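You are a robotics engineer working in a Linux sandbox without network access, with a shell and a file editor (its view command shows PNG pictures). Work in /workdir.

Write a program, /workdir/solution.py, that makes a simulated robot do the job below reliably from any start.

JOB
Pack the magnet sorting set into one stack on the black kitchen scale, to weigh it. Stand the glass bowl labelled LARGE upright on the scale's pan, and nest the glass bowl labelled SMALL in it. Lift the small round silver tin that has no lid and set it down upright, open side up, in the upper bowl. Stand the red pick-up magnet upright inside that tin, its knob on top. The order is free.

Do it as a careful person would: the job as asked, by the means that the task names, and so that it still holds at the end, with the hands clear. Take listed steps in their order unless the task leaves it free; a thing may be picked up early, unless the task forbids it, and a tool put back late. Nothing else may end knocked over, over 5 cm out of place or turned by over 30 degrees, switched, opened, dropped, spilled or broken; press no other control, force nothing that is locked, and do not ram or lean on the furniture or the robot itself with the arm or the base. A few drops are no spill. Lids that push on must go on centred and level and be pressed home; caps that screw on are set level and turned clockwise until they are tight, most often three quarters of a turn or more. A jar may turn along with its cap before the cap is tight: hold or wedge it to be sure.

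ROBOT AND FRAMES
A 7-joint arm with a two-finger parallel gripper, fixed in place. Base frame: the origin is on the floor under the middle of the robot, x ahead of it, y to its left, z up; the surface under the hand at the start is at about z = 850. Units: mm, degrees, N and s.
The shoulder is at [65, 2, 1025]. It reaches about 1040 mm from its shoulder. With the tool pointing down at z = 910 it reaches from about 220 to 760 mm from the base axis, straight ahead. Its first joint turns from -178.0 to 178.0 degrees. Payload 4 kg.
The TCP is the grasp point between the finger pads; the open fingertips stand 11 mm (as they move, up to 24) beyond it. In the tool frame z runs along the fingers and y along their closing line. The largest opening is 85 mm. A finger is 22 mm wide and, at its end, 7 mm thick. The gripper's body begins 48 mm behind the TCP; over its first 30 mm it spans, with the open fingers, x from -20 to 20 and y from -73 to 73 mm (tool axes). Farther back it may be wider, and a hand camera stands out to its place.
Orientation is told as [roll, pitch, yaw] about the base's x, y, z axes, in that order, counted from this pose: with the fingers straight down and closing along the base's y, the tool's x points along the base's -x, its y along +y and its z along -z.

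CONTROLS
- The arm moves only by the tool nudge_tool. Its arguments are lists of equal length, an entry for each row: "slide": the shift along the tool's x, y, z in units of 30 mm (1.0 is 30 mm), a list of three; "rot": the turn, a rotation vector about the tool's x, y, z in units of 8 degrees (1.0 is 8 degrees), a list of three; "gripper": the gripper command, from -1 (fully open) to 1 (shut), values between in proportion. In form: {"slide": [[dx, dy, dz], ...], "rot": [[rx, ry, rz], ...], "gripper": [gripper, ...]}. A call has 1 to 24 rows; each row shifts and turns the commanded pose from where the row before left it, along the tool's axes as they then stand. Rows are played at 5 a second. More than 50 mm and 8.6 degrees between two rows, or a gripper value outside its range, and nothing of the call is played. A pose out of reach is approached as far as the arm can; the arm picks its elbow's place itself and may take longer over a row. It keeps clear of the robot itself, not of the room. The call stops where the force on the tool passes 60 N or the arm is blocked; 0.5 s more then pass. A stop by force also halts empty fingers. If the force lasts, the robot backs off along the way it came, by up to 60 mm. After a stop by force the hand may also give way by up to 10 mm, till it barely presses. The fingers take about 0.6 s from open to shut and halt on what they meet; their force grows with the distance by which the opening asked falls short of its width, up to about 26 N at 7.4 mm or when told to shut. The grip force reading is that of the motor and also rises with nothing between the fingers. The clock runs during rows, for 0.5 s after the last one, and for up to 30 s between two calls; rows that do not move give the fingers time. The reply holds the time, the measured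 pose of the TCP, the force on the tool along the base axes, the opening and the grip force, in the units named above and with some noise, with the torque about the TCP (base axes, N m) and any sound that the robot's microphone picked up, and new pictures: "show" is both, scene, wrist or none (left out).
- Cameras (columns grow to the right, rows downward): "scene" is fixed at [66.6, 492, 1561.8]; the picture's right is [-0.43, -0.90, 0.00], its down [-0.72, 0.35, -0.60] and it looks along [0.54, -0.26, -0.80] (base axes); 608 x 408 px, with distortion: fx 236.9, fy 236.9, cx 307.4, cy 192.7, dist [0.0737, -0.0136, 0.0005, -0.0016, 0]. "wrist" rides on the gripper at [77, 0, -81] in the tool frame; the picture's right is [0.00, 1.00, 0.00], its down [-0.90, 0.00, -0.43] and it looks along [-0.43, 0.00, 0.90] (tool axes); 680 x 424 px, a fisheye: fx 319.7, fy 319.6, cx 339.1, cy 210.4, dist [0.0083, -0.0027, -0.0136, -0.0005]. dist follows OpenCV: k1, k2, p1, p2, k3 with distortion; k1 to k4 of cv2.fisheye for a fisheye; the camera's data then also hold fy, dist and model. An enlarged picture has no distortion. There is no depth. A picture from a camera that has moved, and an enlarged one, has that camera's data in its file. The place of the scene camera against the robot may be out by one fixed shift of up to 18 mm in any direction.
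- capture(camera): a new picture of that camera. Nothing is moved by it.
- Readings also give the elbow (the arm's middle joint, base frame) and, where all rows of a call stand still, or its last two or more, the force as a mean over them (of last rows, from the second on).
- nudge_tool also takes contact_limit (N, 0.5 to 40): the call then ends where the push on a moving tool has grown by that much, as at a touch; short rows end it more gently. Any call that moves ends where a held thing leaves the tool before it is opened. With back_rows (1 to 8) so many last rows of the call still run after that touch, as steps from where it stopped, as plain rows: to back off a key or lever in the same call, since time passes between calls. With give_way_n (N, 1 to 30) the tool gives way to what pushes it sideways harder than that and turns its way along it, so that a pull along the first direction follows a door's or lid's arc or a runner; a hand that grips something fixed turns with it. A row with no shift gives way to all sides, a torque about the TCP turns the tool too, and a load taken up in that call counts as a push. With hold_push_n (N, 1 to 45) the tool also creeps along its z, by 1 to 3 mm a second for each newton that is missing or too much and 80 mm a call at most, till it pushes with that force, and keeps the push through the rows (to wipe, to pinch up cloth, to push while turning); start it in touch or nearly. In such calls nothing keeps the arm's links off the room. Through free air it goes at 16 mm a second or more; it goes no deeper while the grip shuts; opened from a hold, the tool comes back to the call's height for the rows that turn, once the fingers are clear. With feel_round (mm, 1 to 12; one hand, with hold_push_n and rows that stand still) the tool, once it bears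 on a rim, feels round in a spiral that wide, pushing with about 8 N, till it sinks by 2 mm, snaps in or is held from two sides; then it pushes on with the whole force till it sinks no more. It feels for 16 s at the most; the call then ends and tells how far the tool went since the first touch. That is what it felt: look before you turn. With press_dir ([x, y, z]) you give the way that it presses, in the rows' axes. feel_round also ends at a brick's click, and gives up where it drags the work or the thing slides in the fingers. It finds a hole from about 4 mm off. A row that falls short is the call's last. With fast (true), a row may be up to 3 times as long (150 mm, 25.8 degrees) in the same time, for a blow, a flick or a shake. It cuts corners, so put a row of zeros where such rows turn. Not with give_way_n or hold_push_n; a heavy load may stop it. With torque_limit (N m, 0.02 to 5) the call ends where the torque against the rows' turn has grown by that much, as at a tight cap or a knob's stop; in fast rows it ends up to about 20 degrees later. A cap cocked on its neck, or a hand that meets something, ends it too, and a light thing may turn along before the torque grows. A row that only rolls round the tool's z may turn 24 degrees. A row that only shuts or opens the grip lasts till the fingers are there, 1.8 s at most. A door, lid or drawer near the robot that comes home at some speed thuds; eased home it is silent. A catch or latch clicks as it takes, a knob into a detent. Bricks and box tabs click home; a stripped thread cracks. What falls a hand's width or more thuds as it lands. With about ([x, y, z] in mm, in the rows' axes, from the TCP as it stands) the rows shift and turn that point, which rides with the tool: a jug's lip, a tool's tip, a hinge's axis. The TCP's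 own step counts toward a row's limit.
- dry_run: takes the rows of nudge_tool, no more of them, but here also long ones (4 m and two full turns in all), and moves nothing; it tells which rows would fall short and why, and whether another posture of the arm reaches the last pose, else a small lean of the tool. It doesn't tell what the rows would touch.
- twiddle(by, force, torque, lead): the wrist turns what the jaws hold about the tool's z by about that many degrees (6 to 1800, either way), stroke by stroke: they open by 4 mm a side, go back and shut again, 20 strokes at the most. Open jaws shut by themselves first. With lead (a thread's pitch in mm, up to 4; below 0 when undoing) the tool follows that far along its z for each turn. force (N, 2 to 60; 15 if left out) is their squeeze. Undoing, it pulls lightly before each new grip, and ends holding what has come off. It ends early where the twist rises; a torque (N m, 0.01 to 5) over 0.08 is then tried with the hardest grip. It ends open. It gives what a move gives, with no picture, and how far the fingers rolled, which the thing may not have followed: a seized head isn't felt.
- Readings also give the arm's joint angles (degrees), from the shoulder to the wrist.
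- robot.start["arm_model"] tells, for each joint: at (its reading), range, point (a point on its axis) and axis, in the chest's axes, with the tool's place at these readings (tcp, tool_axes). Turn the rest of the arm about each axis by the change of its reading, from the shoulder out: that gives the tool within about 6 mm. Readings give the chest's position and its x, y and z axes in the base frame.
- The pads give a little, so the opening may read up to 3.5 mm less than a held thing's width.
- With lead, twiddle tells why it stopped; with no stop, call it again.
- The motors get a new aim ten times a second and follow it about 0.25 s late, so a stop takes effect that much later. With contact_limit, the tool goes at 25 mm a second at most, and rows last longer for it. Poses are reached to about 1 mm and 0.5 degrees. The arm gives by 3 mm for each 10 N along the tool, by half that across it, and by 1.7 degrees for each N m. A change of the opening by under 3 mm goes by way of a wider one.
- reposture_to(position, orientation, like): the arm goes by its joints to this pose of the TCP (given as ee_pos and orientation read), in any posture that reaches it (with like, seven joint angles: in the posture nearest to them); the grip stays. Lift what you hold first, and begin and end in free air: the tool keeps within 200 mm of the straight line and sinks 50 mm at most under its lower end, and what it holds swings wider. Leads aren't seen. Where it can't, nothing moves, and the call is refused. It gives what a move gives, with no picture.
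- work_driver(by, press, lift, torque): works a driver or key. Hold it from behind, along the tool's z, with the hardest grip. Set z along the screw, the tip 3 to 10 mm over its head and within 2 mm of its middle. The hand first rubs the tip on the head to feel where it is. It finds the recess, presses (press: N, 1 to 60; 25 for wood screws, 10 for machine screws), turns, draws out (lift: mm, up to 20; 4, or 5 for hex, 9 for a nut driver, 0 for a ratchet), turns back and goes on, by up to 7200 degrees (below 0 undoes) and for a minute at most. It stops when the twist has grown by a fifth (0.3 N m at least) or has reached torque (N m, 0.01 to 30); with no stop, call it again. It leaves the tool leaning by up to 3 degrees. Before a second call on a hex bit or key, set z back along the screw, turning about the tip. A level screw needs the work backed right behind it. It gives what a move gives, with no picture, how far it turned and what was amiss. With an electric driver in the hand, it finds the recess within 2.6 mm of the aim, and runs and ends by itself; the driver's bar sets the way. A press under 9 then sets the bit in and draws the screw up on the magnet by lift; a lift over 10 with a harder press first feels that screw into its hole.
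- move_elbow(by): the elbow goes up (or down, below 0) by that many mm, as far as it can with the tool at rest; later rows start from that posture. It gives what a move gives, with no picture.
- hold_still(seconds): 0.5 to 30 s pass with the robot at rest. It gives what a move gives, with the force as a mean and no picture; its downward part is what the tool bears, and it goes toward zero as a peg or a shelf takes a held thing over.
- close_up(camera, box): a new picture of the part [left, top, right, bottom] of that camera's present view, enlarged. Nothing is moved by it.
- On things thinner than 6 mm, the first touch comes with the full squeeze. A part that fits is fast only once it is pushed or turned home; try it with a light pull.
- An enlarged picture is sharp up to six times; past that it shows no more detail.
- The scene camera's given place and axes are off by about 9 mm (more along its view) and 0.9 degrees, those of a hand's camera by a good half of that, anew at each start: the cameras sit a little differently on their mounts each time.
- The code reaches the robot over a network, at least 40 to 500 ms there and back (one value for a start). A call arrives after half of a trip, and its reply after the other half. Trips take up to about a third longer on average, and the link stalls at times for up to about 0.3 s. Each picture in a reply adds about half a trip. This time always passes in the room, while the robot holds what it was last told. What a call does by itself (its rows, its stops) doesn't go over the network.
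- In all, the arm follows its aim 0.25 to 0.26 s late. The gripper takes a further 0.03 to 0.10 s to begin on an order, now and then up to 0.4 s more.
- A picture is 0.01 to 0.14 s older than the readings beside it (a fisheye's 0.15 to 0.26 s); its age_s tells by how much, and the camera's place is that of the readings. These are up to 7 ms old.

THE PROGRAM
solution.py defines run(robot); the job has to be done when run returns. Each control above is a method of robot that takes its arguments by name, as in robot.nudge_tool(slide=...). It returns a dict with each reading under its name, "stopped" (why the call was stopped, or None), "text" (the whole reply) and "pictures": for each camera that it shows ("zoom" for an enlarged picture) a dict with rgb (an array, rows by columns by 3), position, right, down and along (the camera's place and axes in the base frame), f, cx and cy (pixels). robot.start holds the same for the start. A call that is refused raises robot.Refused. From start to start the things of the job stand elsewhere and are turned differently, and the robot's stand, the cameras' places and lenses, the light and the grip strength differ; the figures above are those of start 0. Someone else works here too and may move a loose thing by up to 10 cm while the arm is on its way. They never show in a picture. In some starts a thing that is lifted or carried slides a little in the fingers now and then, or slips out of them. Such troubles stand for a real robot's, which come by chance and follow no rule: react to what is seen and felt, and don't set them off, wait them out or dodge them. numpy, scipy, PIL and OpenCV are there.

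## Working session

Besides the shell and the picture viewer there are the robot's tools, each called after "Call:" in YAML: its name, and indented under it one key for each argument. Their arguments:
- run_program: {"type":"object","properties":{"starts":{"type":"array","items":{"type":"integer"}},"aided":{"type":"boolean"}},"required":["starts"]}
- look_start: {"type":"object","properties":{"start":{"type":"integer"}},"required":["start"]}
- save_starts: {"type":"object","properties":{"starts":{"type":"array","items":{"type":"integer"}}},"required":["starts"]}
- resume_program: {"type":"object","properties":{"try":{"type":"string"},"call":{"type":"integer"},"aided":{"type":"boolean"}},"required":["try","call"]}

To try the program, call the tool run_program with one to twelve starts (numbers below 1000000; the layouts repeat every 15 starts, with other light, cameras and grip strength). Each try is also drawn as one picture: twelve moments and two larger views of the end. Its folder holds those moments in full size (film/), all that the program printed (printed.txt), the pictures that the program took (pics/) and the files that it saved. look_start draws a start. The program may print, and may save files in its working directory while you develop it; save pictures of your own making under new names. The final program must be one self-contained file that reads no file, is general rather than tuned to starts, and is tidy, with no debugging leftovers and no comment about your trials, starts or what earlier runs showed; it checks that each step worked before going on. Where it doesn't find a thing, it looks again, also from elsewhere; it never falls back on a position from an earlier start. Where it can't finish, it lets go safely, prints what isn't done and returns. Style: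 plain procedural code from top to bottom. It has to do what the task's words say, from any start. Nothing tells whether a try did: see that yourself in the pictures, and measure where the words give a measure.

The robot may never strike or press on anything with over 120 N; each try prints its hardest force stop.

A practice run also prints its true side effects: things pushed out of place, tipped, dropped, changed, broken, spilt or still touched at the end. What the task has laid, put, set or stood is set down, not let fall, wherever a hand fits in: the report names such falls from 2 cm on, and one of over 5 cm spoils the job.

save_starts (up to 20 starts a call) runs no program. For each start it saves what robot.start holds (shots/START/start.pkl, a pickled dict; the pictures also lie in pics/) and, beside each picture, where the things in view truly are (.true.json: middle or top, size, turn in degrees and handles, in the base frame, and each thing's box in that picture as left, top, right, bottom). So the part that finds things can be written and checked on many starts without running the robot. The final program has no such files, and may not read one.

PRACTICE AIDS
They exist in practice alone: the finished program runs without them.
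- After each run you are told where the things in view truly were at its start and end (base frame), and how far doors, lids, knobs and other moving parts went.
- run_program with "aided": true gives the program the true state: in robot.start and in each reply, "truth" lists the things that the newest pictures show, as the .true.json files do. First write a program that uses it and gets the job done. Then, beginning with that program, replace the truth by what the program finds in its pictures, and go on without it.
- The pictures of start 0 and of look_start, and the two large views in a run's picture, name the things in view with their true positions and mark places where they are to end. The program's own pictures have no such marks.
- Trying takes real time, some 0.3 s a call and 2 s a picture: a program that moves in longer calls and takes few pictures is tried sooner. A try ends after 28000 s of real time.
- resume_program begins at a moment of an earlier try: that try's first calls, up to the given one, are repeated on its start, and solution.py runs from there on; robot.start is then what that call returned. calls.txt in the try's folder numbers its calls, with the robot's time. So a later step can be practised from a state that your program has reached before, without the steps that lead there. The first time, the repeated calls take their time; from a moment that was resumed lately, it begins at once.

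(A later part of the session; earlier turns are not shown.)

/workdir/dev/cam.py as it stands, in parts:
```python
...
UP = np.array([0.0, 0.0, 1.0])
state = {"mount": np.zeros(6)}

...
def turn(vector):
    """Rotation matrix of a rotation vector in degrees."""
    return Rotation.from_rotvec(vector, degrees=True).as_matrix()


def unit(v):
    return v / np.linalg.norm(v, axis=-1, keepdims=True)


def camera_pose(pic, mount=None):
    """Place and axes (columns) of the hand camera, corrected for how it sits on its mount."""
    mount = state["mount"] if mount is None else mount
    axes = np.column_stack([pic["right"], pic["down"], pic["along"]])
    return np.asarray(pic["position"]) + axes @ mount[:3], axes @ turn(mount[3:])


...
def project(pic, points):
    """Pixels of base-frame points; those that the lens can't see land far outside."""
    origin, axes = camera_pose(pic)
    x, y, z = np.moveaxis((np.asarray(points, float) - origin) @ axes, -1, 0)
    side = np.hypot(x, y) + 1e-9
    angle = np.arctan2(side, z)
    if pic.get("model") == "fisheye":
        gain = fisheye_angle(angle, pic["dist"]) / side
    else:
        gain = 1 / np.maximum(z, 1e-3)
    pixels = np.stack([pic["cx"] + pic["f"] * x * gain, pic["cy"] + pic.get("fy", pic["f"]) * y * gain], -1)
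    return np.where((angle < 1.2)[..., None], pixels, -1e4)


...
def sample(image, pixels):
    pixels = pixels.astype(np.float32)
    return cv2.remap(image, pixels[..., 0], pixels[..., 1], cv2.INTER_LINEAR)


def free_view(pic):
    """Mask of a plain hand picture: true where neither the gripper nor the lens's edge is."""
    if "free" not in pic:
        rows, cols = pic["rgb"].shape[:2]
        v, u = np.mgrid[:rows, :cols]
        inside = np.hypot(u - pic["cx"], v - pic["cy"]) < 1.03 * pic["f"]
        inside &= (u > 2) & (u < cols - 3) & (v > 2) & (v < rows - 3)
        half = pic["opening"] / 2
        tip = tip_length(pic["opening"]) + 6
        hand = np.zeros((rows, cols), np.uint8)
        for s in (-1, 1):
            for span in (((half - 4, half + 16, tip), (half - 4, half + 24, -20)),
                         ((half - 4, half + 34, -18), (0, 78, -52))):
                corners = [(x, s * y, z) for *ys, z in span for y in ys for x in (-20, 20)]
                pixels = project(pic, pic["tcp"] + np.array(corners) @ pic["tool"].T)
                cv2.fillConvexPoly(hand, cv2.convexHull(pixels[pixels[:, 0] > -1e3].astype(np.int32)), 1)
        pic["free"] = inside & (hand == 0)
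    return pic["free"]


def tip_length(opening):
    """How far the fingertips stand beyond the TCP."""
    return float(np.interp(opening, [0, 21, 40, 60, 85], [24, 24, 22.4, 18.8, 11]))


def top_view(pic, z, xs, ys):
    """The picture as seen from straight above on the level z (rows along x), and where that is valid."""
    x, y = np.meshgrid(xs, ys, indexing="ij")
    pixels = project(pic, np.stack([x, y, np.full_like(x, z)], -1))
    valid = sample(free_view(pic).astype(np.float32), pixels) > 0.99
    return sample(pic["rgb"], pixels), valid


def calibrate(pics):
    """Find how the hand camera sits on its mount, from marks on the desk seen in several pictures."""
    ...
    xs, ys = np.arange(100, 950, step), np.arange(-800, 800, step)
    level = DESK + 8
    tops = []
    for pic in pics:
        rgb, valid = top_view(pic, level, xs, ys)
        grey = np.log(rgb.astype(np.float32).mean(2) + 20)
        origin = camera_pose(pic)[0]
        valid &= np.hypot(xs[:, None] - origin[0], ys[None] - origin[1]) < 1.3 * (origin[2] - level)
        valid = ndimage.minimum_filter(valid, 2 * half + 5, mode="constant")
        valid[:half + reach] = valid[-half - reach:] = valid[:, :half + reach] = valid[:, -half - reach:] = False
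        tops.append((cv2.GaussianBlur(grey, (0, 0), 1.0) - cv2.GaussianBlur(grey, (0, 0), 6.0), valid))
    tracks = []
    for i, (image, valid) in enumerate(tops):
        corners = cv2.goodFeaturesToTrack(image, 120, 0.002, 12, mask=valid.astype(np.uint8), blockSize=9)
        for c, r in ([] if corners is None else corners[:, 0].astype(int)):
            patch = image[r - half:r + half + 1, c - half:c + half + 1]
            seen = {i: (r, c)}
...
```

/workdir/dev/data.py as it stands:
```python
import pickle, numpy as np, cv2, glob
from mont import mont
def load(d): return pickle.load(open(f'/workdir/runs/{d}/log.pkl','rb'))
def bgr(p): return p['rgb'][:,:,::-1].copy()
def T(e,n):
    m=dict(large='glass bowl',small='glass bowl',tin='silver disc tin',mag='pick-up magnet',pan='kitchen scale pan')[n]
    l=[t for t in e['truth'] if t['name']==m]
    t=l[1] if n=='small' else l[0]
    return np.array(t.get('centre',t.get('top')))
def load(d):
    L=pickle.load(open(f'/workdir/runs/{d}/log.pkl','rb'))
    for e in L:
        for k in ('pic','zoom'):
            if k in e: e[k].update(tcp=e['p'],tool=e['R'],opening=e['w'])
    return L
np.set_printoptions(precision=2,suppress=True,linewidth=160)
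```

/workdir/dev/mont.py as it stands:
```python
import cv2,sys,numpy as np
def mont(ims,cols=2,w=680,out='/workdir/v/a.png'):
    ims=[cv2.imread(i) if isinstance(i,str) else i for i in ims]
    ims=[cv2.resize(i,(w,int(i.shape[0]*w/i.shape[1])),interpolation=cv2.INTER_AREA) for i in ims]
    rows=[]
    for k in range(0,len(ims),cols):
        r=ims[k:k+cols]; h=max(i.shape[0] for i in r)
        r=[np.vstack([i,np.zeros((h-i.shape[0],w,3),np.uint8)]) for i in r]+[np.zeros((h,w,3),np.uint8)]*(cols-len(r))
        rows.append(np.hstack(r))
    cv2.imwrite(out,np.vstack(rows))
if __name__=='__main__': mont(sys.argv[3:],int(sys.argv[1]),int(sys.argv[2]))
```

Call:
run_program:
  starts: [4]
  aided: true

```text
start 4: the program ran to its end; ended at 165 s after 178 calls; force stops 0; side effects: none; picture: runs/010_start4/film.png
truly, at the start (base frame, mm): glass bowl middle [731.0, 190.0, 890.0], turned -90.0 degrees; kitchen scale pan top [368.0, 365.0, 868.0], turned -90.0 degrees; glass bowl middle [499.0, -84.0, 890.0], turned -90.0 degrees; silver disc tin middle [562.0, 134.0, 871.0], turned -8.0 degrees; pick-up magnet middle [266.0, 227.0, 872.0], turned -154.0 degrees; plywood base board middle [619.0, 55.0, 856.0], turned -85.0 degrees; bend of the ribbon cable middle [723.0, -11.0, 870.0], turned to 0.0 degrees (shut -80.0, open 80.0); tied cable bundle middle [607.0, -182.0, 861.0], turned -90.0 degrees; bend of the ribbon cable middle [746.0, -70.0, 884.0], turned to 0.0 degrees (shut -80.0, open 80.0); kitchen scale tare button middle [264.0, 310.0, 869.0], slid to -0.0 (shut 0.0, open 2.0); kitchen scale middle [350.0, 365.0, 859.0], turned -90.0 degrees; bend of the ribbon cable middle [741.0, -125.0, 879.0], turned to 0.1 degrees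 (shut -80.0, open 80.0); bend of the ribbon cable middle [721.0, -173.0, 869.0], turned to 0.1 degrees (shut -80.0, open 80.0); bend of the ribbon cable middle [728.0, -212.0, 889.0], turned to -0.0 degrees (shut -80.0, open 80.0); red magnet lead middle [714.0, -205.0, 859.0]
truly, at the end (base frame, mm): glass bowl middle [731.0, 190.0, 890.0], turned -90.0 degrees; glass bowl middle [400.0, -12.0, 878.0], turned -93.0 degrees; silver disc tin middle [562.0, 134.0, 871.0], turned -8.0 degrees; pick-up magnet middle [266.0, 227.0, 872.0], turned -154.0 degrees; plywood base board middle [619.0, 55.0, 856.0], turned -85.0 degrees; tied cable bundle middle [607.0, -182.0, 861.0], turned -90.0 degrees; kitchen scale tare button middle [264.0, 310.0, 869.0], slid to -0.0 (shut 0.0, open 2.0); bend of the ribbon cable middle [723.0, -11.0, 870.0], turned to 0.0 degrees (shut -80.0, open 80.0); kitchen scale middle [350.0, 365.0, 859.0], turned -90.0 degrees; bend of the ribbon cable middle [746.0, -70.0, 884.0], turned to 0.0 degrees (shut -80.0, open 80.0); video cable middle [663.0, -268.0, 862.0]; bend of the ribbon cable middle [721.0, -173.0, 869.0], turned to 0.1 degrees (shut -80.0, open 80.0); bend of the ribbon cable middle [741.0, -125.0, 879.0], turned to 0.1 degrees (shut -80.0, open 80.0); red magnet lead middle [714.0, -205.0, 859.0]; bend of the ribbon cable middle [728.0, -212.0, 889.0], turned to -0.0 degrees (shut -80.0, open 80.0); foam screen wiper middle [480.0, -420.0, 865.0]
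truly, parts that move: bend of the ribbon cable turns from -80 (shut) to 80 (open) degrees: 0 at the start, 0 to 0 on the way, 0 at the end; bend of the ribbon cable turns from -80 (shut) to 80 (open) degrees: 0 at the start, 0 to 0 on the way, 0 at the end; kitchen scale tare button slides from 0 (shut) to 2 (open) mm: -0 at the start, -0 to -0 on the way, -0 at the end; bend of the ribbon cable turns from -80 (shut) to 80 (open) degrees: 0.1 at the start, 0.1 to 0.1 on the way, 0.1 at the end; bend of the ribbon cable turns from -80 (shut) to 80 (open) degrees: 0.1 at the start, 0.1 to 0.1 on the way, 0.1 at the end; bend of the ribbon cable turns from -80 (shut) to 80 (open) degrees: -0 at the start, -0 to -0 on the way, -0 at the end; bend of the ribbon cable turns from -80 (shut) to 80 (open) degrees: 0 at the start, 0 to 0 on the way, 0 at the end
24 0 w 0.1 17.8 0.1 slid [-38.   99.8  49.5] tilt 0 yaw -80.0
STOP stopped in row 1: the held thing left the tool; the commanded pose is now the measured one
13 0 w 4.3 19.8 0.1 slid [ 46.8 135.6  56.8] tilt 0 yaw -80.0
13 6 w 4.9 20.8 5.3 slid [-0.4 -0.9  1. ] tilt 1 yaw -86.0
13 12 w 5.0 21.1 5.0 slid [-0.1 -0.   0.3] tilt 1 yaw -92.0
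13 18 w 4.3 20.0 4.3 slid [ 0.6 -0.4  0.6] tilt 1 yaw -97.0
17 0 w 4.6 20.2 4.6 slid [-0.5 -0.5  0.6] tilt 1 yaw -81.0
17 6 w 5.4 20.9 4.8 slid [-1.1 -1.4  2.1] tilt 1 yaw -83.0
17 12 w 5.0 21.7 5.0 slid [ 0.6 -0.8  0.4] tilt 1 yaw -90.0
17 18 w 5.1 21.4 5.1 slid [-0.2 -0.7  1.2] tilt 1 yaw -96.0
21 0 w 4.4 20.3 4.4 slid [-0.1  0.1  0.9] tilt 1 yaw -83.0
21 6 w 5.5 21.5 5.5 slid [-0.1  0.7  6.3] tilt 1 yaw -89.0
21 12 w 5.0 21.1 5.0 slid [-0.4 -0.4  0.3] tilt 1 yaw -95.0
21 18 w 4.2 19.9 3.9 slid [-0.2 -1.   5.8] tilt 2 yaw -101.0
```

```bash
cd /workdir/dev; python3 - <<'EOF'
s=open('cam.py').read()
a=s.index('def free_view'); b=s.index('def tip_length')
s=s[:a]+'''def free_view(pic):
    """Mask of a hand picture: true where neither the gripper nor the lens's edge is."""
    if "free" not in pic:
        rows, cols = pic["rgb"].shape[:2]
        free = np.zeros((rows, cols), np.uint8)
        free[2:-2, 2:-2] = 1
        if pic.get("model") == "fisheye":
            v, u = np.mgrid[:rows, :cols]
            free[np.hypot(u - pic["cx"], v - pic["cy"]) > 1.05 * pic["f"]] = 0
        half, tip = pic["opening"] / 2, tip_length(pic["opening"])
        finger = [(x, y, z) for x in (-13, 13) for y, z in
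                  ((half - 1, tip + 2), (half + 10, tip + 2), (half + 16, tip - 38), (half - 1, tip - 42))]
        linkage = [(x, y, z) for x in (-19, 19) for y, z in
                   ((half, tip - 38), (half + 26, tip - 34), (half / 2 + 58, -46), (8, -48))]
        for part in (finger, linkage):
            for side in (-1, 1):
                pixels = project(pic, pic["tcp"] + (np.array(part) * [1, side, 1]) @ pic["tool"].T)
                pixels = pixels[pixels[:, 0] > OUT_OF_SIGHT]
                if len(pixels) > 2:
                    cv2.fillConvexPoly(free, cv2.convexHull(pixels.astype(np.int32)), 0)
        pic["free"] = free.astype(np.float32)
    return pic["free"]


'''+s[b:]
s=s.replace('pixels, -1e4)','pixels, OUT_OF_SIGHT)').replace('state = {','OUT_OF_SIGHT = -2e4\nstate = {')
s=s.replace('valid = sample(free_view(pic).astype(np.float32), pixels) > 0.99','valid = sample(free_view(pic), pixels) > 0.99')
s=s.replace('valid = ndimage.minimum_filter(valid, 2 * half + 5, mode="constant")','valid = ndimage.minimum_filter(valid, 2 * half + 17, mode="constant")')
open('cam.py','w').write(s)
EOF
cat > rings.py <<'EOF'
from cam import *

BOWL_RING = {"radius": 50.8, "width": 2.8, "sign": -1.0, "cap": 0.3}
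TIN_RING = {"radius": 18.6, "width": 1.5, "sign": 1.0, "cap": 0.3}


# ---------------------------------------------------------------- rims

def tipping(axis):
    """The shortest rotation that takes straight up to this axis."""
    about = np.cross(UP, axis)
    sine = np.linalg.norm(about)
    if sine < 1e-9:
        return np.eye(3) if axis[2] > 0 else turn([180, 0, 0])
    return turn(about / sine * np.degrees(np.arctan2(sine, axis[2])))


def tilt_of(axis):
    return float(np.degrees(np.arccos(np.clip(axis[2], -1, 1))))


def spokes(axis, count):
    """Unit vectors all round an axis."""
    angles = np.arange(count) * 2 * np.pi / count
    return np.stack([np.cos(angles), np.sin(angles), np.zeros(count)], -1) @ tipping(axis).T


def leaning_axes(*tilts):
    """Straight up, and axes that lean by these angles to all sides."""
    axes = [UP]
    for tilt in np.radians(tilts):
        axes += list(np.cos(tilt) * UP + np.sin(tilt) * spokes(UP, int(np.ceil(26 * np.sin(tilt)))))
    return axes


def log_grey(rgb, blur):
    return cv2.GaussianBlur(np.log(rgb.astype(np.float32).mean(2) + 12), (0, 0), blur)


def best_peaks(score, count, apart):
    """Indices of the highest points of a map that lie apart from each other."""
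    peaks = np.argwhere((score == ndimage.maximum_filter(score, 2 * apart + 1)) & (score > 0))
    return [tuple(p) for p in sorted(peaks, key=lambda p: -score[tuple(p)])[:count]]


def search_ring(pic, ring, middle, reach, heights, axes=(UP,), count=3):
    """The likeliest places of a rim within reach of a point: a list of (score, centre, axis)."""
    origin = camera_pose(pic)[0]
    level = float(np.mean(heights))
    step = ring["width"] / 3
    margin = reach + 1.6 * ring["radius"]
    xs, ys = (np.arange(m - margin, m + margin, step) for m in middle[:2])
    rgb, valid = top_view(pic, level, xs, ys)
    image = ring["sign"] * log_grey(rgb, 0.8)
    valid = ndimage.minimum_filter(valid, 9, mode="constant")
    lines = []
    for dx, dy, _ in 4 * spokes(UP, 16)[:8]:
        sides = [cv2.warpAffine(image, np.float32([[1, 0, s * dy], [0, 1, s * dx]]), image.shape[::-1]) for s in (-1, 1)]
        line = np.clip((image - np.maximum(*sides)) / ring["cap"], 0, 1)
        lines.append(np.where(valid, cv2.GaussianBlur(cv2.dilate(line, np.ones((3, 3))), (0, 0), 1.0), 0.25))
    gx, gy = (np.arange(m - reach, m + reach + 0.1, 2 * step) for m in middle[:2])
    shapes = [(z, axis) for z in heights for axis in axes]
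    scores = np.zeros((len(shapes), len(gx), len(gy)), np.float32)
    for score, (z, axis) in zip(scores, shapes):
        for k, (dx, dy, dz) in enumerate(ring["radius"] * spokes(axis, 32)):
            gain = (level - origin[2]) / (z + dz - origin[2])
            rows = np.rint((origin[0] + (gx + dx - origin[0]) * gain - xs[0]) / step).astype(int)
            cols = np.rint((origin[1] + (gy + dy - origin[1]) * gain - ys[0]) / step).astype(int)
            score += lines[(k + 1) // 2 % 8].take(rows, 0, mode="clip").take(cols, 1, mode="clip") / 32
    best, which = scores.max(0), scores.argmax(0)
    return [(float(best[r, c]), np.array([gx[r], gy[c], shapes[which[r, c]][0]]), shapes[which[r, c]][1])
            for r, c in best_peaks(best, count, 3)]


def fit_ring(pic, ring, centre, axis=UP, may_tilt=True, span=2.0):
    """Fit a rim to a picture from a first guess; quality is the share of its visible part that matches."""
    origin = camera_pose(pic)[0]
    radius, width = ring["radius"], ring["width"]
    image = ring["sign"] * log_grey(pic["rgb"], max(0.5, 0.18 * width * pic["f"] / np.linalg.norm(centre - origin)))
    centre, axis = np.array(centre, float), np.array(axis, float)
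    offsets = np.arange(-40, 41) * width / 8
    quality, seen = 0.0, np.zeros(1)
    for limit in width * np.array([span, 0.7 * span, 1.0, 0.6, 0.6]):
        out = spokes(axis, 180)
        points = centre + radius * out
        across = unit(np.cross(np.cross(axis, out), points - origin))
        pixels = project(pic, points[:, None] + offsets[None, :, None] * across[:, None])
        seen = sample(free_view(pic), pixels)[:, 30:51].min(1) > 0.99
        profile = ndimage.uniform_filter1d(sample(image, pixels), 3, axis=0, mode="wrap")
        left, right = np.roll(profile, 8, 1), np.roll(profile, -8, 1)
        line = profile - 0.7 * np.maximum(left, right) - 0.3 * np.minimum(left, right)
        line[:, np.abs(offsets) > limit] = -1
        shift = offsets[line.argmax(1)]
        weight = np.clip(line.max(1) / ring["cap"], 0, 1) * seen
        if seen.sum() < 30 or weight.sum() < 5:
            return {"centre": centre, "axis": axis, "quality": 0.0, "seen": float(seen.mean())}
        quality = float(np.mean((weight[seen] > 0.25) & (np.abs(shift[seen]) < 0.3 * width)))
        tips = tipping(axis)[:, :2].T
        slopes = np.column_stack([across] + [radius * np.sum(np.cross(t, out) * across, 1) for t in tips])
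        stiffness = np.diag([0.02, 0.02, 0.02] + [3.0 if may_tilt else 1e5] * 2)
        change = np.zeros(5)
        for _ in range(6):
            trust = weight / (1 + ((slopes @ change - shift) / (0.3 * limit)) ** 2)
            change = np.linalg.solve(slopes.T @ (slopes * trust[:, None]) + stiffness ** 2, slopes.T @ (trust * shift))
        centre, axis = centre + change[:3], turn(np.degrees(change[3:] @ tips)) @ axis
    return {"centre": centre, "axis": axis, "quality": quality, "seen": float(seen.mean())}
EOF
cat > calib_all.py <<'EOF'
from data import *
from cam import *
import os
out={}
for d in sorted(glob.glob('/workdir/runs/00[89]_*')):
    d=os.path.basename(d); L=load(d); state['mount']=np.zeros(6)
    print(d, calibrate([e['pic'] for e in L if e['tag'] in('survey','start')]), state['mount']); out[d]=state['mount']
pickle.dump(out,open('mounts.pkl','wb'))
EOF
python3 calib_all.py
cat > t_ring.py <<'EOF'
from data import *
from rings import *
import collections, time
M=pickle.load(open('mounts.pkl','rb')); res=collections.defaultdict(list)
for d in M:
    L=load(d); state['mount']=M[d]
    for e in L:
        if '_' not in e['tag']: continue
        ph,n=e['tag'].split('_')
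        if n=='mag': 
            if ph not in('over','low'): continue
            n='tin'
        ring=TIN_RING if n=='tin' else BOWL_RING
        c=T(e,n)+[0,0,9 if n=='tin' else 26.5]
        pic=e.get('zoom',e['pic'])
        f=fit_ring(pic,ring,c+np.random.randn(3)*ring['width']*0.5,may_tilt=(n!='tin'))
        res[e['tag']].append(np.r_[f['centre']-c,tilt_of(f['axis']),f['quality'],f['seen']])
for k,v in res.items():
    v=np.array(v); print(k.ljust(12),'med',np.median(v,0),'sd',v[:,:3].std(0),'max',np.abs(v[:,:4]).max(0),'minq',v[:,4].min().round(2))
EOF
python3 t_ring.py
```

```text
008_start1 (532, 0.30062190299815583) [ 2.43  0.25 13.79 -0.05  0.01 -0.09]
008_start2 (548, 0.44574532661590816) [  0.6   -2.6  -10.32  -0.4    0.29  -0.01]
008_start8 (542, 0.31202171806776846) [ 6.07  1.94 -1.16 -0.26 -0.07  0.32]
009_start10 (535, 0.3167906615708418) [-0.95  3.53 -3.29  0.16 -0.34 -0.5 ]
009_start11 (550, 0.34490254473314863) [ 0.99  7.35 -4.68 -0.15  0.12  0.17]
009_start12 (494, 0.3454923867781199) [ 8.35  9.2  -2.08  0.29  0.22  0.04]
009_start13 (606, 0.3225432035850986) [-1.4   1.28  3.82  0.2  -0.15  0.13]
009_start14 (477, 0.2712941814929195) [-0.65  1.02  3.82  0.79 -0.26 -0.25]
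009_start15 (623, 0.41923969447446385) [ 2.57  6.04 -3.44 -0.19 -0.28  0.83]
009_start3 (541, 0.2713423589207409) [ 3.4   4.32  5.82  0.34 -0.38  0.61]
009_start4 (526, 0.49325430408212867) [ 2.87  5.05 -7.4   0.    0.18 -0.05]
009_start5 (579, 0.2737619266243314) [-1.99 -0.35  3.    0.03 -0.48  0.07]
009_start6 (557, 0.273282327619512) [-0.    0.71  7.91 -0.02  0.11  0.21]
009_start7 (490, 0.38126085924037056) [ 6.05  5.19  6.56 -0.1  -0.11 -0.16]
009_start9 (605, 0.3904472862556645) [ 1.14  1.93 -3.25  0.03  0.07 -0.11]
look_large   med [-0.19  0.27  5.14  1.31  0.97  0.91] sd [0.92 1.93 2.17] max [ 2.24  7.55 10.67 19.21] minq 0.91
hover_large  med [-0.06  0.31  4.85  1.73  0.99  0.8 ] sd [0.84 1.99 2.06] max [ 1.71  7.59 10.01 18.79] minq 0.93
at_large     med [-0.26  0.23  4.18  1.88  0.97  0.69] sd [0.9  2.05 1.68] max [ 2.14  7.64  8.74 16.22] minq 0.64
held_large   med [2.38 0.23 1.19 4.   0.86 0.54] sd [16.45  4.53 19.32] max [62.33 18.75 67.36 52.82] minq 0.25
over_large   med [-0.94 -0.62  5.    1.35  0.99  0.51] sd [3.92 3.21 7.13] max [ 9.2   9.57 14.97 14.34] minq 0.0
low_large    med [-1.18 -0.19  3.85  1.5   0.99  0.51] sd [5.16 4.74 9.89] max [12.7  13.81 23.8  14.81] minq 0.69
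down_large   med [-2.07 -1.16  5.16  1.93  0.99  0.51] sd [ 6.33  5.01 10.7 ] max [14.17 13.75 23.24 14.93] minq 0.69
after_large  med [ 0.07 -0.33  4.83  0.94  0.91  0.9 ] sd [0.81 0.89 1.96] max [1.45 1.75 8.27 2.22] minq 0.86
look_small   med [0.06 0.01 5.46 1.49 0.91 0.91] sd [2.49 0.96 2.36] max [10.76  2.1  10.02 19.82] minq 0.83
hover_small  med [-0.18  0.31  5.03  2.06  0.92  0.84] sd [2.49 0.87 2.38] max [10.8   1.68 10.06 20.34] minq 0.65
at_small     med [-0.14  0.21  3.9   2.2   0.87  0.72] sd [3.57 1.23 2.76] max [12.54  3.01 10.44 22.32] minq 0.15
held_small   med [ 2.07 -1.27  0.62  3.96  0.89  0.57] sd [6.07 2.37 7.02] max [11.46  6.03 14.1  21.29] minq 0.75
over_small   med [-1.96 -1.33  7.34  1.36  0.99  0.53] sd [1.39 1.15 2.83] max [ 4.15  3.24 14.15  3.  ] minq 0.94
low_small    med [-1.08 -0.9   6.45  1.31  0.99  0.53] sd [1.36 0.88 2.75] max [ 4.51  1.87 12.96  2.26] minq 0.94
down_small   med [-1.45 -0.1   4.47  4.21  0.9   0.54] sd [4.59 5.56 8.92] max [15.79 14.52 22.81 24.59] minq 0.62
after_small  med [0.06 0.69 4.35 1.37 0.85 0.89] sd [1.67 1.35 3.43] max [ 4.67  3.16 13.43 10.74] minq 0.65
look_tin     med [0.66 0.52 6.54 0.   1.   1.  ] sd [0.7  1.86 6.15] max [ 2.25  6.1  16.3   0.  ] minq 0.58
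hover_tin    med [0.41 0.78 5.02 0.   1.   1.  ] sd [0.76 2.25 4.15] max [ 2.51  7.37 10.05  0.  ] minq 0.43
at_tin       med [0.21 1.02 4.02 0.   0.98 1.  ] sd [0.57 1.12 1.73] max [1.26 3.69 7.43 0.  ] minq 0.48
held_tin     med [0.27 1.84 4.74 0.   0.85 0.62] sd [2.06 4.51 6.8 ] max [ 5.53  8.82 13.14  0.  ] minq 0.35
over_tin     med [-0.83  1.48  3.66  0.    0.75  0.62] sd [2.02 1.94 4.29] max [5.17 4.22 8.5  0.  ] minq 0.0
low_tin      med [-0.54  1.82  4.75  0.    0.93  0.63] sd [2.97 2.61 4.38] max [ 7.98  9.14 15.79  0.  ] minq 0.82
down_tin     med [-0.29  0.98  3.12  0.    0.98  0.62] sd [2.21 1.96 4.46] max [ 7.64  4.62 12.86  0.  ] minq 0.53
after_tin    med [-0.2   0.8   5.82  0.    1.    1.  ] sd [0.69 0.88 2.15] max [ 1.86  2.17 10.86  0.  ] minq 1.0
over_mag     med [-0.36  0.69  5.73  0.    0.79  1.  ] sd [0.72 1.01 2.19] max [ 1.89  2.66 11.11  0.  ] minq 0.73
low_mag      med [-0.39  0.97  5.79  0.    0.79  0.76] sd [0.83 0.88 2.24] max [ 2.09  2.3  10.56  0.  ] minq 0.73
```

```bash
cd /workdir; ls; ls dev runs; cat dev/cam.py; cat dev/rings.py
```

```text
dev
pics
runs
shots
solution.py
start0
v
dev:
aided1.py
base.py
calib_all.py
cam.py
data.py
kin.py
mont.py
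mounts.pkl
rings.py
t1.py
t_ring.py
uniq.py

runs:
002_start0
003_start0
004_start0
005_start0
006_start0
007_start1
007_start2
007_start8
008_start1
008_start2
008_start8
009_start10
009_start11
009_start12
009_start13
009_start14
009_start15
009_start3
009_start4
009_start5
009_start6
009_start7
009_start9
010_start4
import cv2
import numpy as np
from scipy import ndimage
from scipy.optimize import least_squares, minimize
from scipy.spatial.transform import Rotation

DESK = 850.0
UP = np.array([0.0, 0.0, 1.0])
OUT_OF_SIGHT = -2e4
state = {"mount": np.zeros(6)}


# ---------------------------------------------------------------- cameras

def turn(vector):
    """Rotation matrix of a rotation vector in degrees."""
    return Rotation.from_rotvec(vector, degrees=True).as_matrix()


def unit(v):
    return v / np.linalg.norm(v, axis=-1, keepdims=True)


def camera_pose(pic, mount=None):
    """Place and axes (columns) of the hand camera, corrected for how it sits on its mount."""
    mount = state["mount"] if mount is None else mount
    axes = np.column_stack([pic["right"], pic["down"], pic["along"]])
    return np.asarray(pic["position"]) + axes @ mount[:3], axes @ turn(mount[3:])


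def fisheye_angle(angle, k):
    s = angle * angle
    return angle * (1 + s * (k[0] + s * (k[1] + s * (k[2] + s * k[3]))))


def project(pic, points):
    """Pixels of base-frame points; those that the lens can't see land far outside."""
    origin, axes = camera_pose(pic)
    x, y, z = np.moveaxis((np.asarray(points, float) - origin) @ axes, -1, 0)
    side = np.hypot(x, y) + 1e-9
    angle = np.arctan2(side, z)
    if pic.get("model") == "fisheye":
        gain = fisheye_angle(angle, pic["dist"]) / side
    else:
        gain = 1 / np.maximum(z, 1e-3)
    pixels = np.stack([pic["cx"] + pic["f"] * x * gain, pic["cy"] + pic.get("fy", pic["f"]) * y * gain], -1)
    return np.where((angle < 1.2)[..., None], pixels, OUT_OF_SIGHT)


def lens_rays(pic, pixels):
    """Unit rays through pixels, in the camera's own axes."""
    pixels = np.asarray(pixels, float)
    a = (pixels[..., 0] - pic["cx"]) / pic["f"]
    b = (pixels[..., 1] - pic["cy"]) / pic.get("fy", pic["f"])
    if pic.get("model") != "fisheye":
        return unit(np.stack([a, b, np.ones_like(a)], -1))
    bent = np.hypot(a, b) + 1e-9
    angle = bent.copy()
    for _ in range(8):
        angle = angle + bent - fisheye_angle(angle, pic["dist"])
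    return np.stack([a / bent * np.sin(angle), b / bent * np.sin(angle), np.cos(angle)], -1)


def on_level(pic, pixels, z):
    """Where the rays through pixels meet the level z."""
    origin, axes = camera_pose(pic)
    rays = lens_rays(pic, pixels) @ axes.T
    return origin + rays * ((z - origin[2]) / np.minimum(rays[..., 2:], -1e-3))


def sample(image, pixels):
    pixels = pixels.astype(np.float32)
    return cv2.remap(image, pixels[..., 0], pixels[..., 1], cv2.INTER_LINEAR)


def free_view(pic):
    """Mask of a hand picture: true where neither the gripper nor the lens's edge is."""
    if "free" not in pic:
        rows, cols = pic["rgb"].shape[:2]
        free = np.zeros((rows, cols), np.uint8)
        free[2:-2, 2:-2] = 1
        if pic.get("model") == "fisheye":
            v, u = np.mgrid[:rows, :cols]
            free[np.hypot(u - pic["cx"], v - pic["cy"]) > 1.05 * pic["f"]] = 0
        half, tip = pic["opening"] / 2, tip_length(pic["opening"])
        finger = [(x, y, z) for x in (-13, 13) for y, z in
                  ((half - 1, tip + 2), (half + 10, tip + 2), (half + 16, tip - 38), (half - 1, tip - 42))]
        linkage = [(x, y, z) for x in (-19, 19) for y, z in
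                   ((half, tip - 38), (half + 26, tip - 34), (half / 2 + 58, -46), (8, -48))]
        for part in (finger, linkage):
            for side in (-1, 1):
                pixels = project(pic, pic["tcp"] + (np.array(part) * [1, side, 1]) @ pic["tool"].T)
                pixels = pixels[pixels[:, 0] > OUT_OF_SIGHT]
                if len(pixels) > 2:
                    cv2.fillConvexPoly(free, cv2.convexHull(pixels.astype(np.int32)), 0)
        pic["free"] = free.astype(np.float32)
    return pic["free"]


def tip_length(opening):
    """How far the fingertips stand beyond the TCP."""
    return float(np.interp(opening, [0, 21, 40, 60, 85], [24, 24, 22.4, 18.8, 11]))


def top_view(pic, z, xs, ys):
    """The picture as seen from straight above on the level z (rows along x), and where that is valid."""
    x, y = np.meshgrid(xs, ys, indexing="ij")
    pixels = project(pic, np.stack([x, y, np.full_like(x, z)], -1))
    valid = sample(free_view(pic), pixels) > 0.99
    return sample(pic["rgb"], pixels), valid


def calibrate(pics):
    """Find how the hand camera sits on its mount, from marks on the desk seen in several pictures."""
    step, half, reach = 1.5, 11, 14
    xs, ys = np.arange(100, 950, step), np.arange(-800, 800, step)
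    level = DESK + 8
    tops = []
    for pic in pics:
        rgb, valid = top_view(pic, level, xs, ys)
        grey = np.log(rgb.astype(np.float32).mean(2) + 20)
        origin = camera_pose(pic)[0]
        valid &= np.hypot(xs[:, None] - origin[0], ys[None] - origin[1]) < 1.3 * (origin[2] - level)
        valid = ndimage.minimum_filter(valid, 2 * half + 17, mode="constant")
        valid[:half + reach] = valid[-half - reach:] = valid[:, :half + reach] = valid[:, -half - reach:] = False
        tops.append((cv2.GaussianBlur(grey, (0, 0), 1.0) - cv2.GaussianBlur(grey, (0, 0), 6.0), valid))
    tracks = []
    for i, (image, valid) in enumerate(tops):
        corners = cv2.goodFeaturesToTrack(image, 120, 0.002, 12, mask=valid.astype(np.uint8), blockSize=9)
        for c, r in ([] if corners is None else corners[:, 0].astype(int)):
            patch = image[r - half:r + half + 1, c - half:c + half + 1]
            seen = {i: (r, c)}
            for j, (other, other_valid) in enumerate(tops):
                if j == i or not other_valid[r, c]:
                    continue
                n = half + reach
                match = cv2.matchTemplate(other[r - n:r + n + 1, c - n:c + n + 1], patch, cv2.TM_CCOEFF_NORMED)
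                a, b = np.unravel_index(match.argmax(), match.shape)
                if match[a, b] > 0.85 and 0 < a < 2 * reach and 0 < b < 2 * reach:
                    seen[j] = (r - reach + a + peak_offset(match[a - 1:a + 2, b]),
                               c - reach + b + peak_offset(match[a, b - 1:b + 2]))
            if len(seen) > 1:
                tracks.append(seen)
    rays = np.zeros((len(tracks), len(pics), 3))
    for t, seen in enumerate(tracks):
        for j, (r, c) in seen.items():
            rays[t, j] = lens_rays(pics[j], project(pics[j], [xs[0] + r * step, ys[0] + c * step, level]))
    used = np.abs(rays).sum(2) > 0

    def misses(mount):
        origins, axes = map(np.array, zip(*[camera_pose(pic, mount) for pic in pics]))
        d = np.einsum("jab,tjb->tja", axes, rays)
        across = (np.eye(3) - d[..., :, None] * d[..., None, :]) * used[..., None, None]
        marks = np.linalg.solve(across.sum(1) + 1e-9 * np.eye(3), np.einsum("tjab,jb->ta", across, origins)[..., None])
        return np.einsum("tjab,tjb->tja", across, marks[:, None, :, 0] - origins)[used].ravel()

    fit = least_squares(lambda m: np.r_[misses(m), m / [20, 20, 20, 2, 2, 2]], state["mount"], loss="soft_l1", f_scale=0.5)
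    fit = least_squares(lambda m: np.r_[misses(m), m / [20, 20, 20, 2, 2, 2]], fit.x, loss="cauchy", f_scale=0.3)
    state["mount"] = fit.x
    return len(tracks), float(np.median(np.abs(misses(fit.x))))


def peak_offset(three):
    curve = three[0] - 2 * three[1] + three[2]
    return float(0.5 * (three[0] - three[2]) / curve) if curve < 0 else 0.0
from cam import *

BOWL_RING = {"radius": 50.8, "width": 2.8, "sign": -1.0, "cap": 0.3}
TIN_RING = {"radius": 18.6, "width": 1.5, "sign": 1.0, "cap": 0.3}


# ---------------------------------------------------------------- rims

def tipping(axis):
    """The shortest rotation that takes straight up to this axis."""
    about = np.cross(UP, axis)
    sine = np.linalg.norm(about)
    if sine < 1e-9:
        return np.eye(3) if axis[2] > 0 else turn([180, 0, 0])
    return turn(about / sine * np.degrees(np.arctan2(sine, axis[2])))


def tilt_of(axis):
    return float(np.degrees(np.arccos(np.clip(axis[2], -1, 1))))


def spokes(axis, count):
    """Unit vectors all round an axis."""
    angles = np.arange(count) * 2 * np.pi / count
    return np.stack([np.cos(angles), np.sin(angles), np.zeros(count)], -1) @ tipping(axis).T


def leaning_axes(*tilts):
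    """Straight up, and axes that lean by these angles to all sides."""
    axes = [UP]
    for tilt in np.radians(tilts):
        axes += list(np.cos(tilt) * UP + np.sin(tilt) * spokes(UP, int(np.ceil(26 * np.sin(tilt)))))
    return axes


def log_grey(rgb, blur):
    return cv2.GaussianBlur(np.log(rgb.astype(np.float32).mean(2) + 12), (0, 0), blur)


def best_peaks(score, count, apart):
    """Indices of the highest points of a map that lie apart from each other."""
    peaks = np.argwhere((score == ndimage.maximum_filter(score, 2 * apart + 1)) & (score > 0))
    return [tuple(p) for p in sorted(peaks, key=lambda p: -score[tuple(p)])[:count]]


def search_ring(pic, ring, middle, reach, heights, axes=(UP,), count=3):
    """The likeliest places of a rim within reach of a point: a list of (score, centre, axis)."""
    origin = camera_pose(pic)[0]
    level = float(np.mean(heights))
    step = ring["width"] / 3
    margin = reach + 1.6 * ring["radius"]
    xs, ys = (np.arange(m - margin, m + margin, step) for m in middle[:2])
    rgb, valid = top_view(pic, level, xs, ys)
    image = ring["sign"] * log_grey(rgb, 0.8)
    valid = ndimage.minimum_filter(valid, 9, mode="constant")
    lines = []
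    for dx, dy, _ in 4 * spokes(UP, 16)[:8]:
        sides = [cv2.warpAffine(image, np.float32([[1, 0, s * dy], [0, 1, s * dx]]), image.shape[::-1]) for s in (-1, 1)]
        line = np.clip((image - np.maximum(*sides)) / ring["cap"], 0, 1)
        lines.append(np.where(valid, cv2.GaussianBlur(cv2.dilate(line, np.ones((3, 3))), (0, 0), 1.0), 0.25))
    gx, gy = (np.arange(m - reach, m + reach + 0.1, 2 * step) for m in middle[:2])
    shapes = [(z, axis) for z in heights for axis in axes]
    scores = np.zeros((len(shapes), len(gx), len(gy)), np.float32)
    for score, (z, axis) in zip(scores, shapes):
        for k, (dx, dy, dz) in enumerate(ring["radius"] * spokes(axis, 32)):
            gain = (level - origin[2]) / (z + dz - origin[2])
            rows = np.rint((origin[0] + (gx + dx - origin[0]) * gain - xs[0]) / step).astype(int)
            cols = np.rint((origin[1] + (gy + dy - origin[1]) * gain - ys[0]) / step).astype(int)
            score += lines[(k + 1) // 2 % 8].take(rows, 0, mode="clip").take(cols, 1, mode="clip") / 32
    best, which = scores.max(0), scores.argmax(0)
    return [(float(best[r, c]), np.array([gx[r], gy[c], shapes[which[r, c]][0]]), shapes[which[r, c]][1])
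            for r, c in best_peaks(best, count, 3)]


def fit_ring(pic, ring, centre, axis=UP, may_tilt=True, span=2.0):
    """Fit a rim to a picture from a first guess; quality is the share of its visible part that matches."""
    origin = camera_pose(pic)[0]
    radius, width = ring["radius"], ring["width"]
    image = ring["sign"] * log_grey(pic["rgb"], max(0.5, 0.18 * width * pic["f"] / np.linalg.norm(centre - origin)))
    centre, axis = np.array(centre, float), np.array(axis, float)
    offsets = np.arange(-40, 41) * width / 8
    quality, seen = 0.0, np.zeros(1)
    for limit in width * np.array([span, 0.7 * span, 1.0, 0.6, 0.6]):
        out = spokes(axis, 180)
        points = centre + radius * out
        across = unit(np.cross(np.cross(axis, out), points - origin))
        pixels = project(pic, points[:, None] + offsets[None, :, None] * across[:, None])
        seen = sample(free_view(pic), pixels)[:, 30:51].min(1) > 0.99
        profile = ndimage.uniform_filter1d(sample(image, pixels), 3, axis=0, mode="wrap")
        left, right = np.roll(profile, 8, 1), np.roll(profile, -8, 1)
        line = profile - 0.7 * np.maximum(left, right) - 0.3 * np.minimum(left, right)
        line[:, np.abs(offsets) > limit] = -1
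        shift = offsets[line.argmax(1)]
        weight = np.clip(line.max(1) / ring["cap"], 0, 1) * seen
        if seen.sum() < 30 or weight.sum() < 5:
            return {"centre": centre, "axis": axis, "quality": 0.0, "seen": float(seen.mean())}
        quality = float(np.mean((weight[seen] > 0.25) & (np.abs(shift[seen]) < 0.3 * width)))
        tips = tipping(axis)[:, :2].T
        slopes = np.column_stack([across] + [radius * np.sum(np.cross(t, out) * across, 1) for t in tips])
        stiffness = np.diag([0.02, 0.02, 0.02] + [3.0 if may_tilt else 1e5] * 2)
        change = np.zeros(5)
        for _ in range(6):
            trust = weight / (1 + ((slopes @ change - shift) / (0.3 * limit)) ** 2)
            change = np.linalg.solve(slopes.T @ (slopes * trust[:, None]) + stiffness ** 2, slopes.T @ (trust * shift))
        centre, axis = centre + change[:3], turn(np.degrees(change[3:] @ tips)) @ axis
    return {"centre": centre, "axis": axis, "quality": quality, "seen": float(seen.mean())}
```

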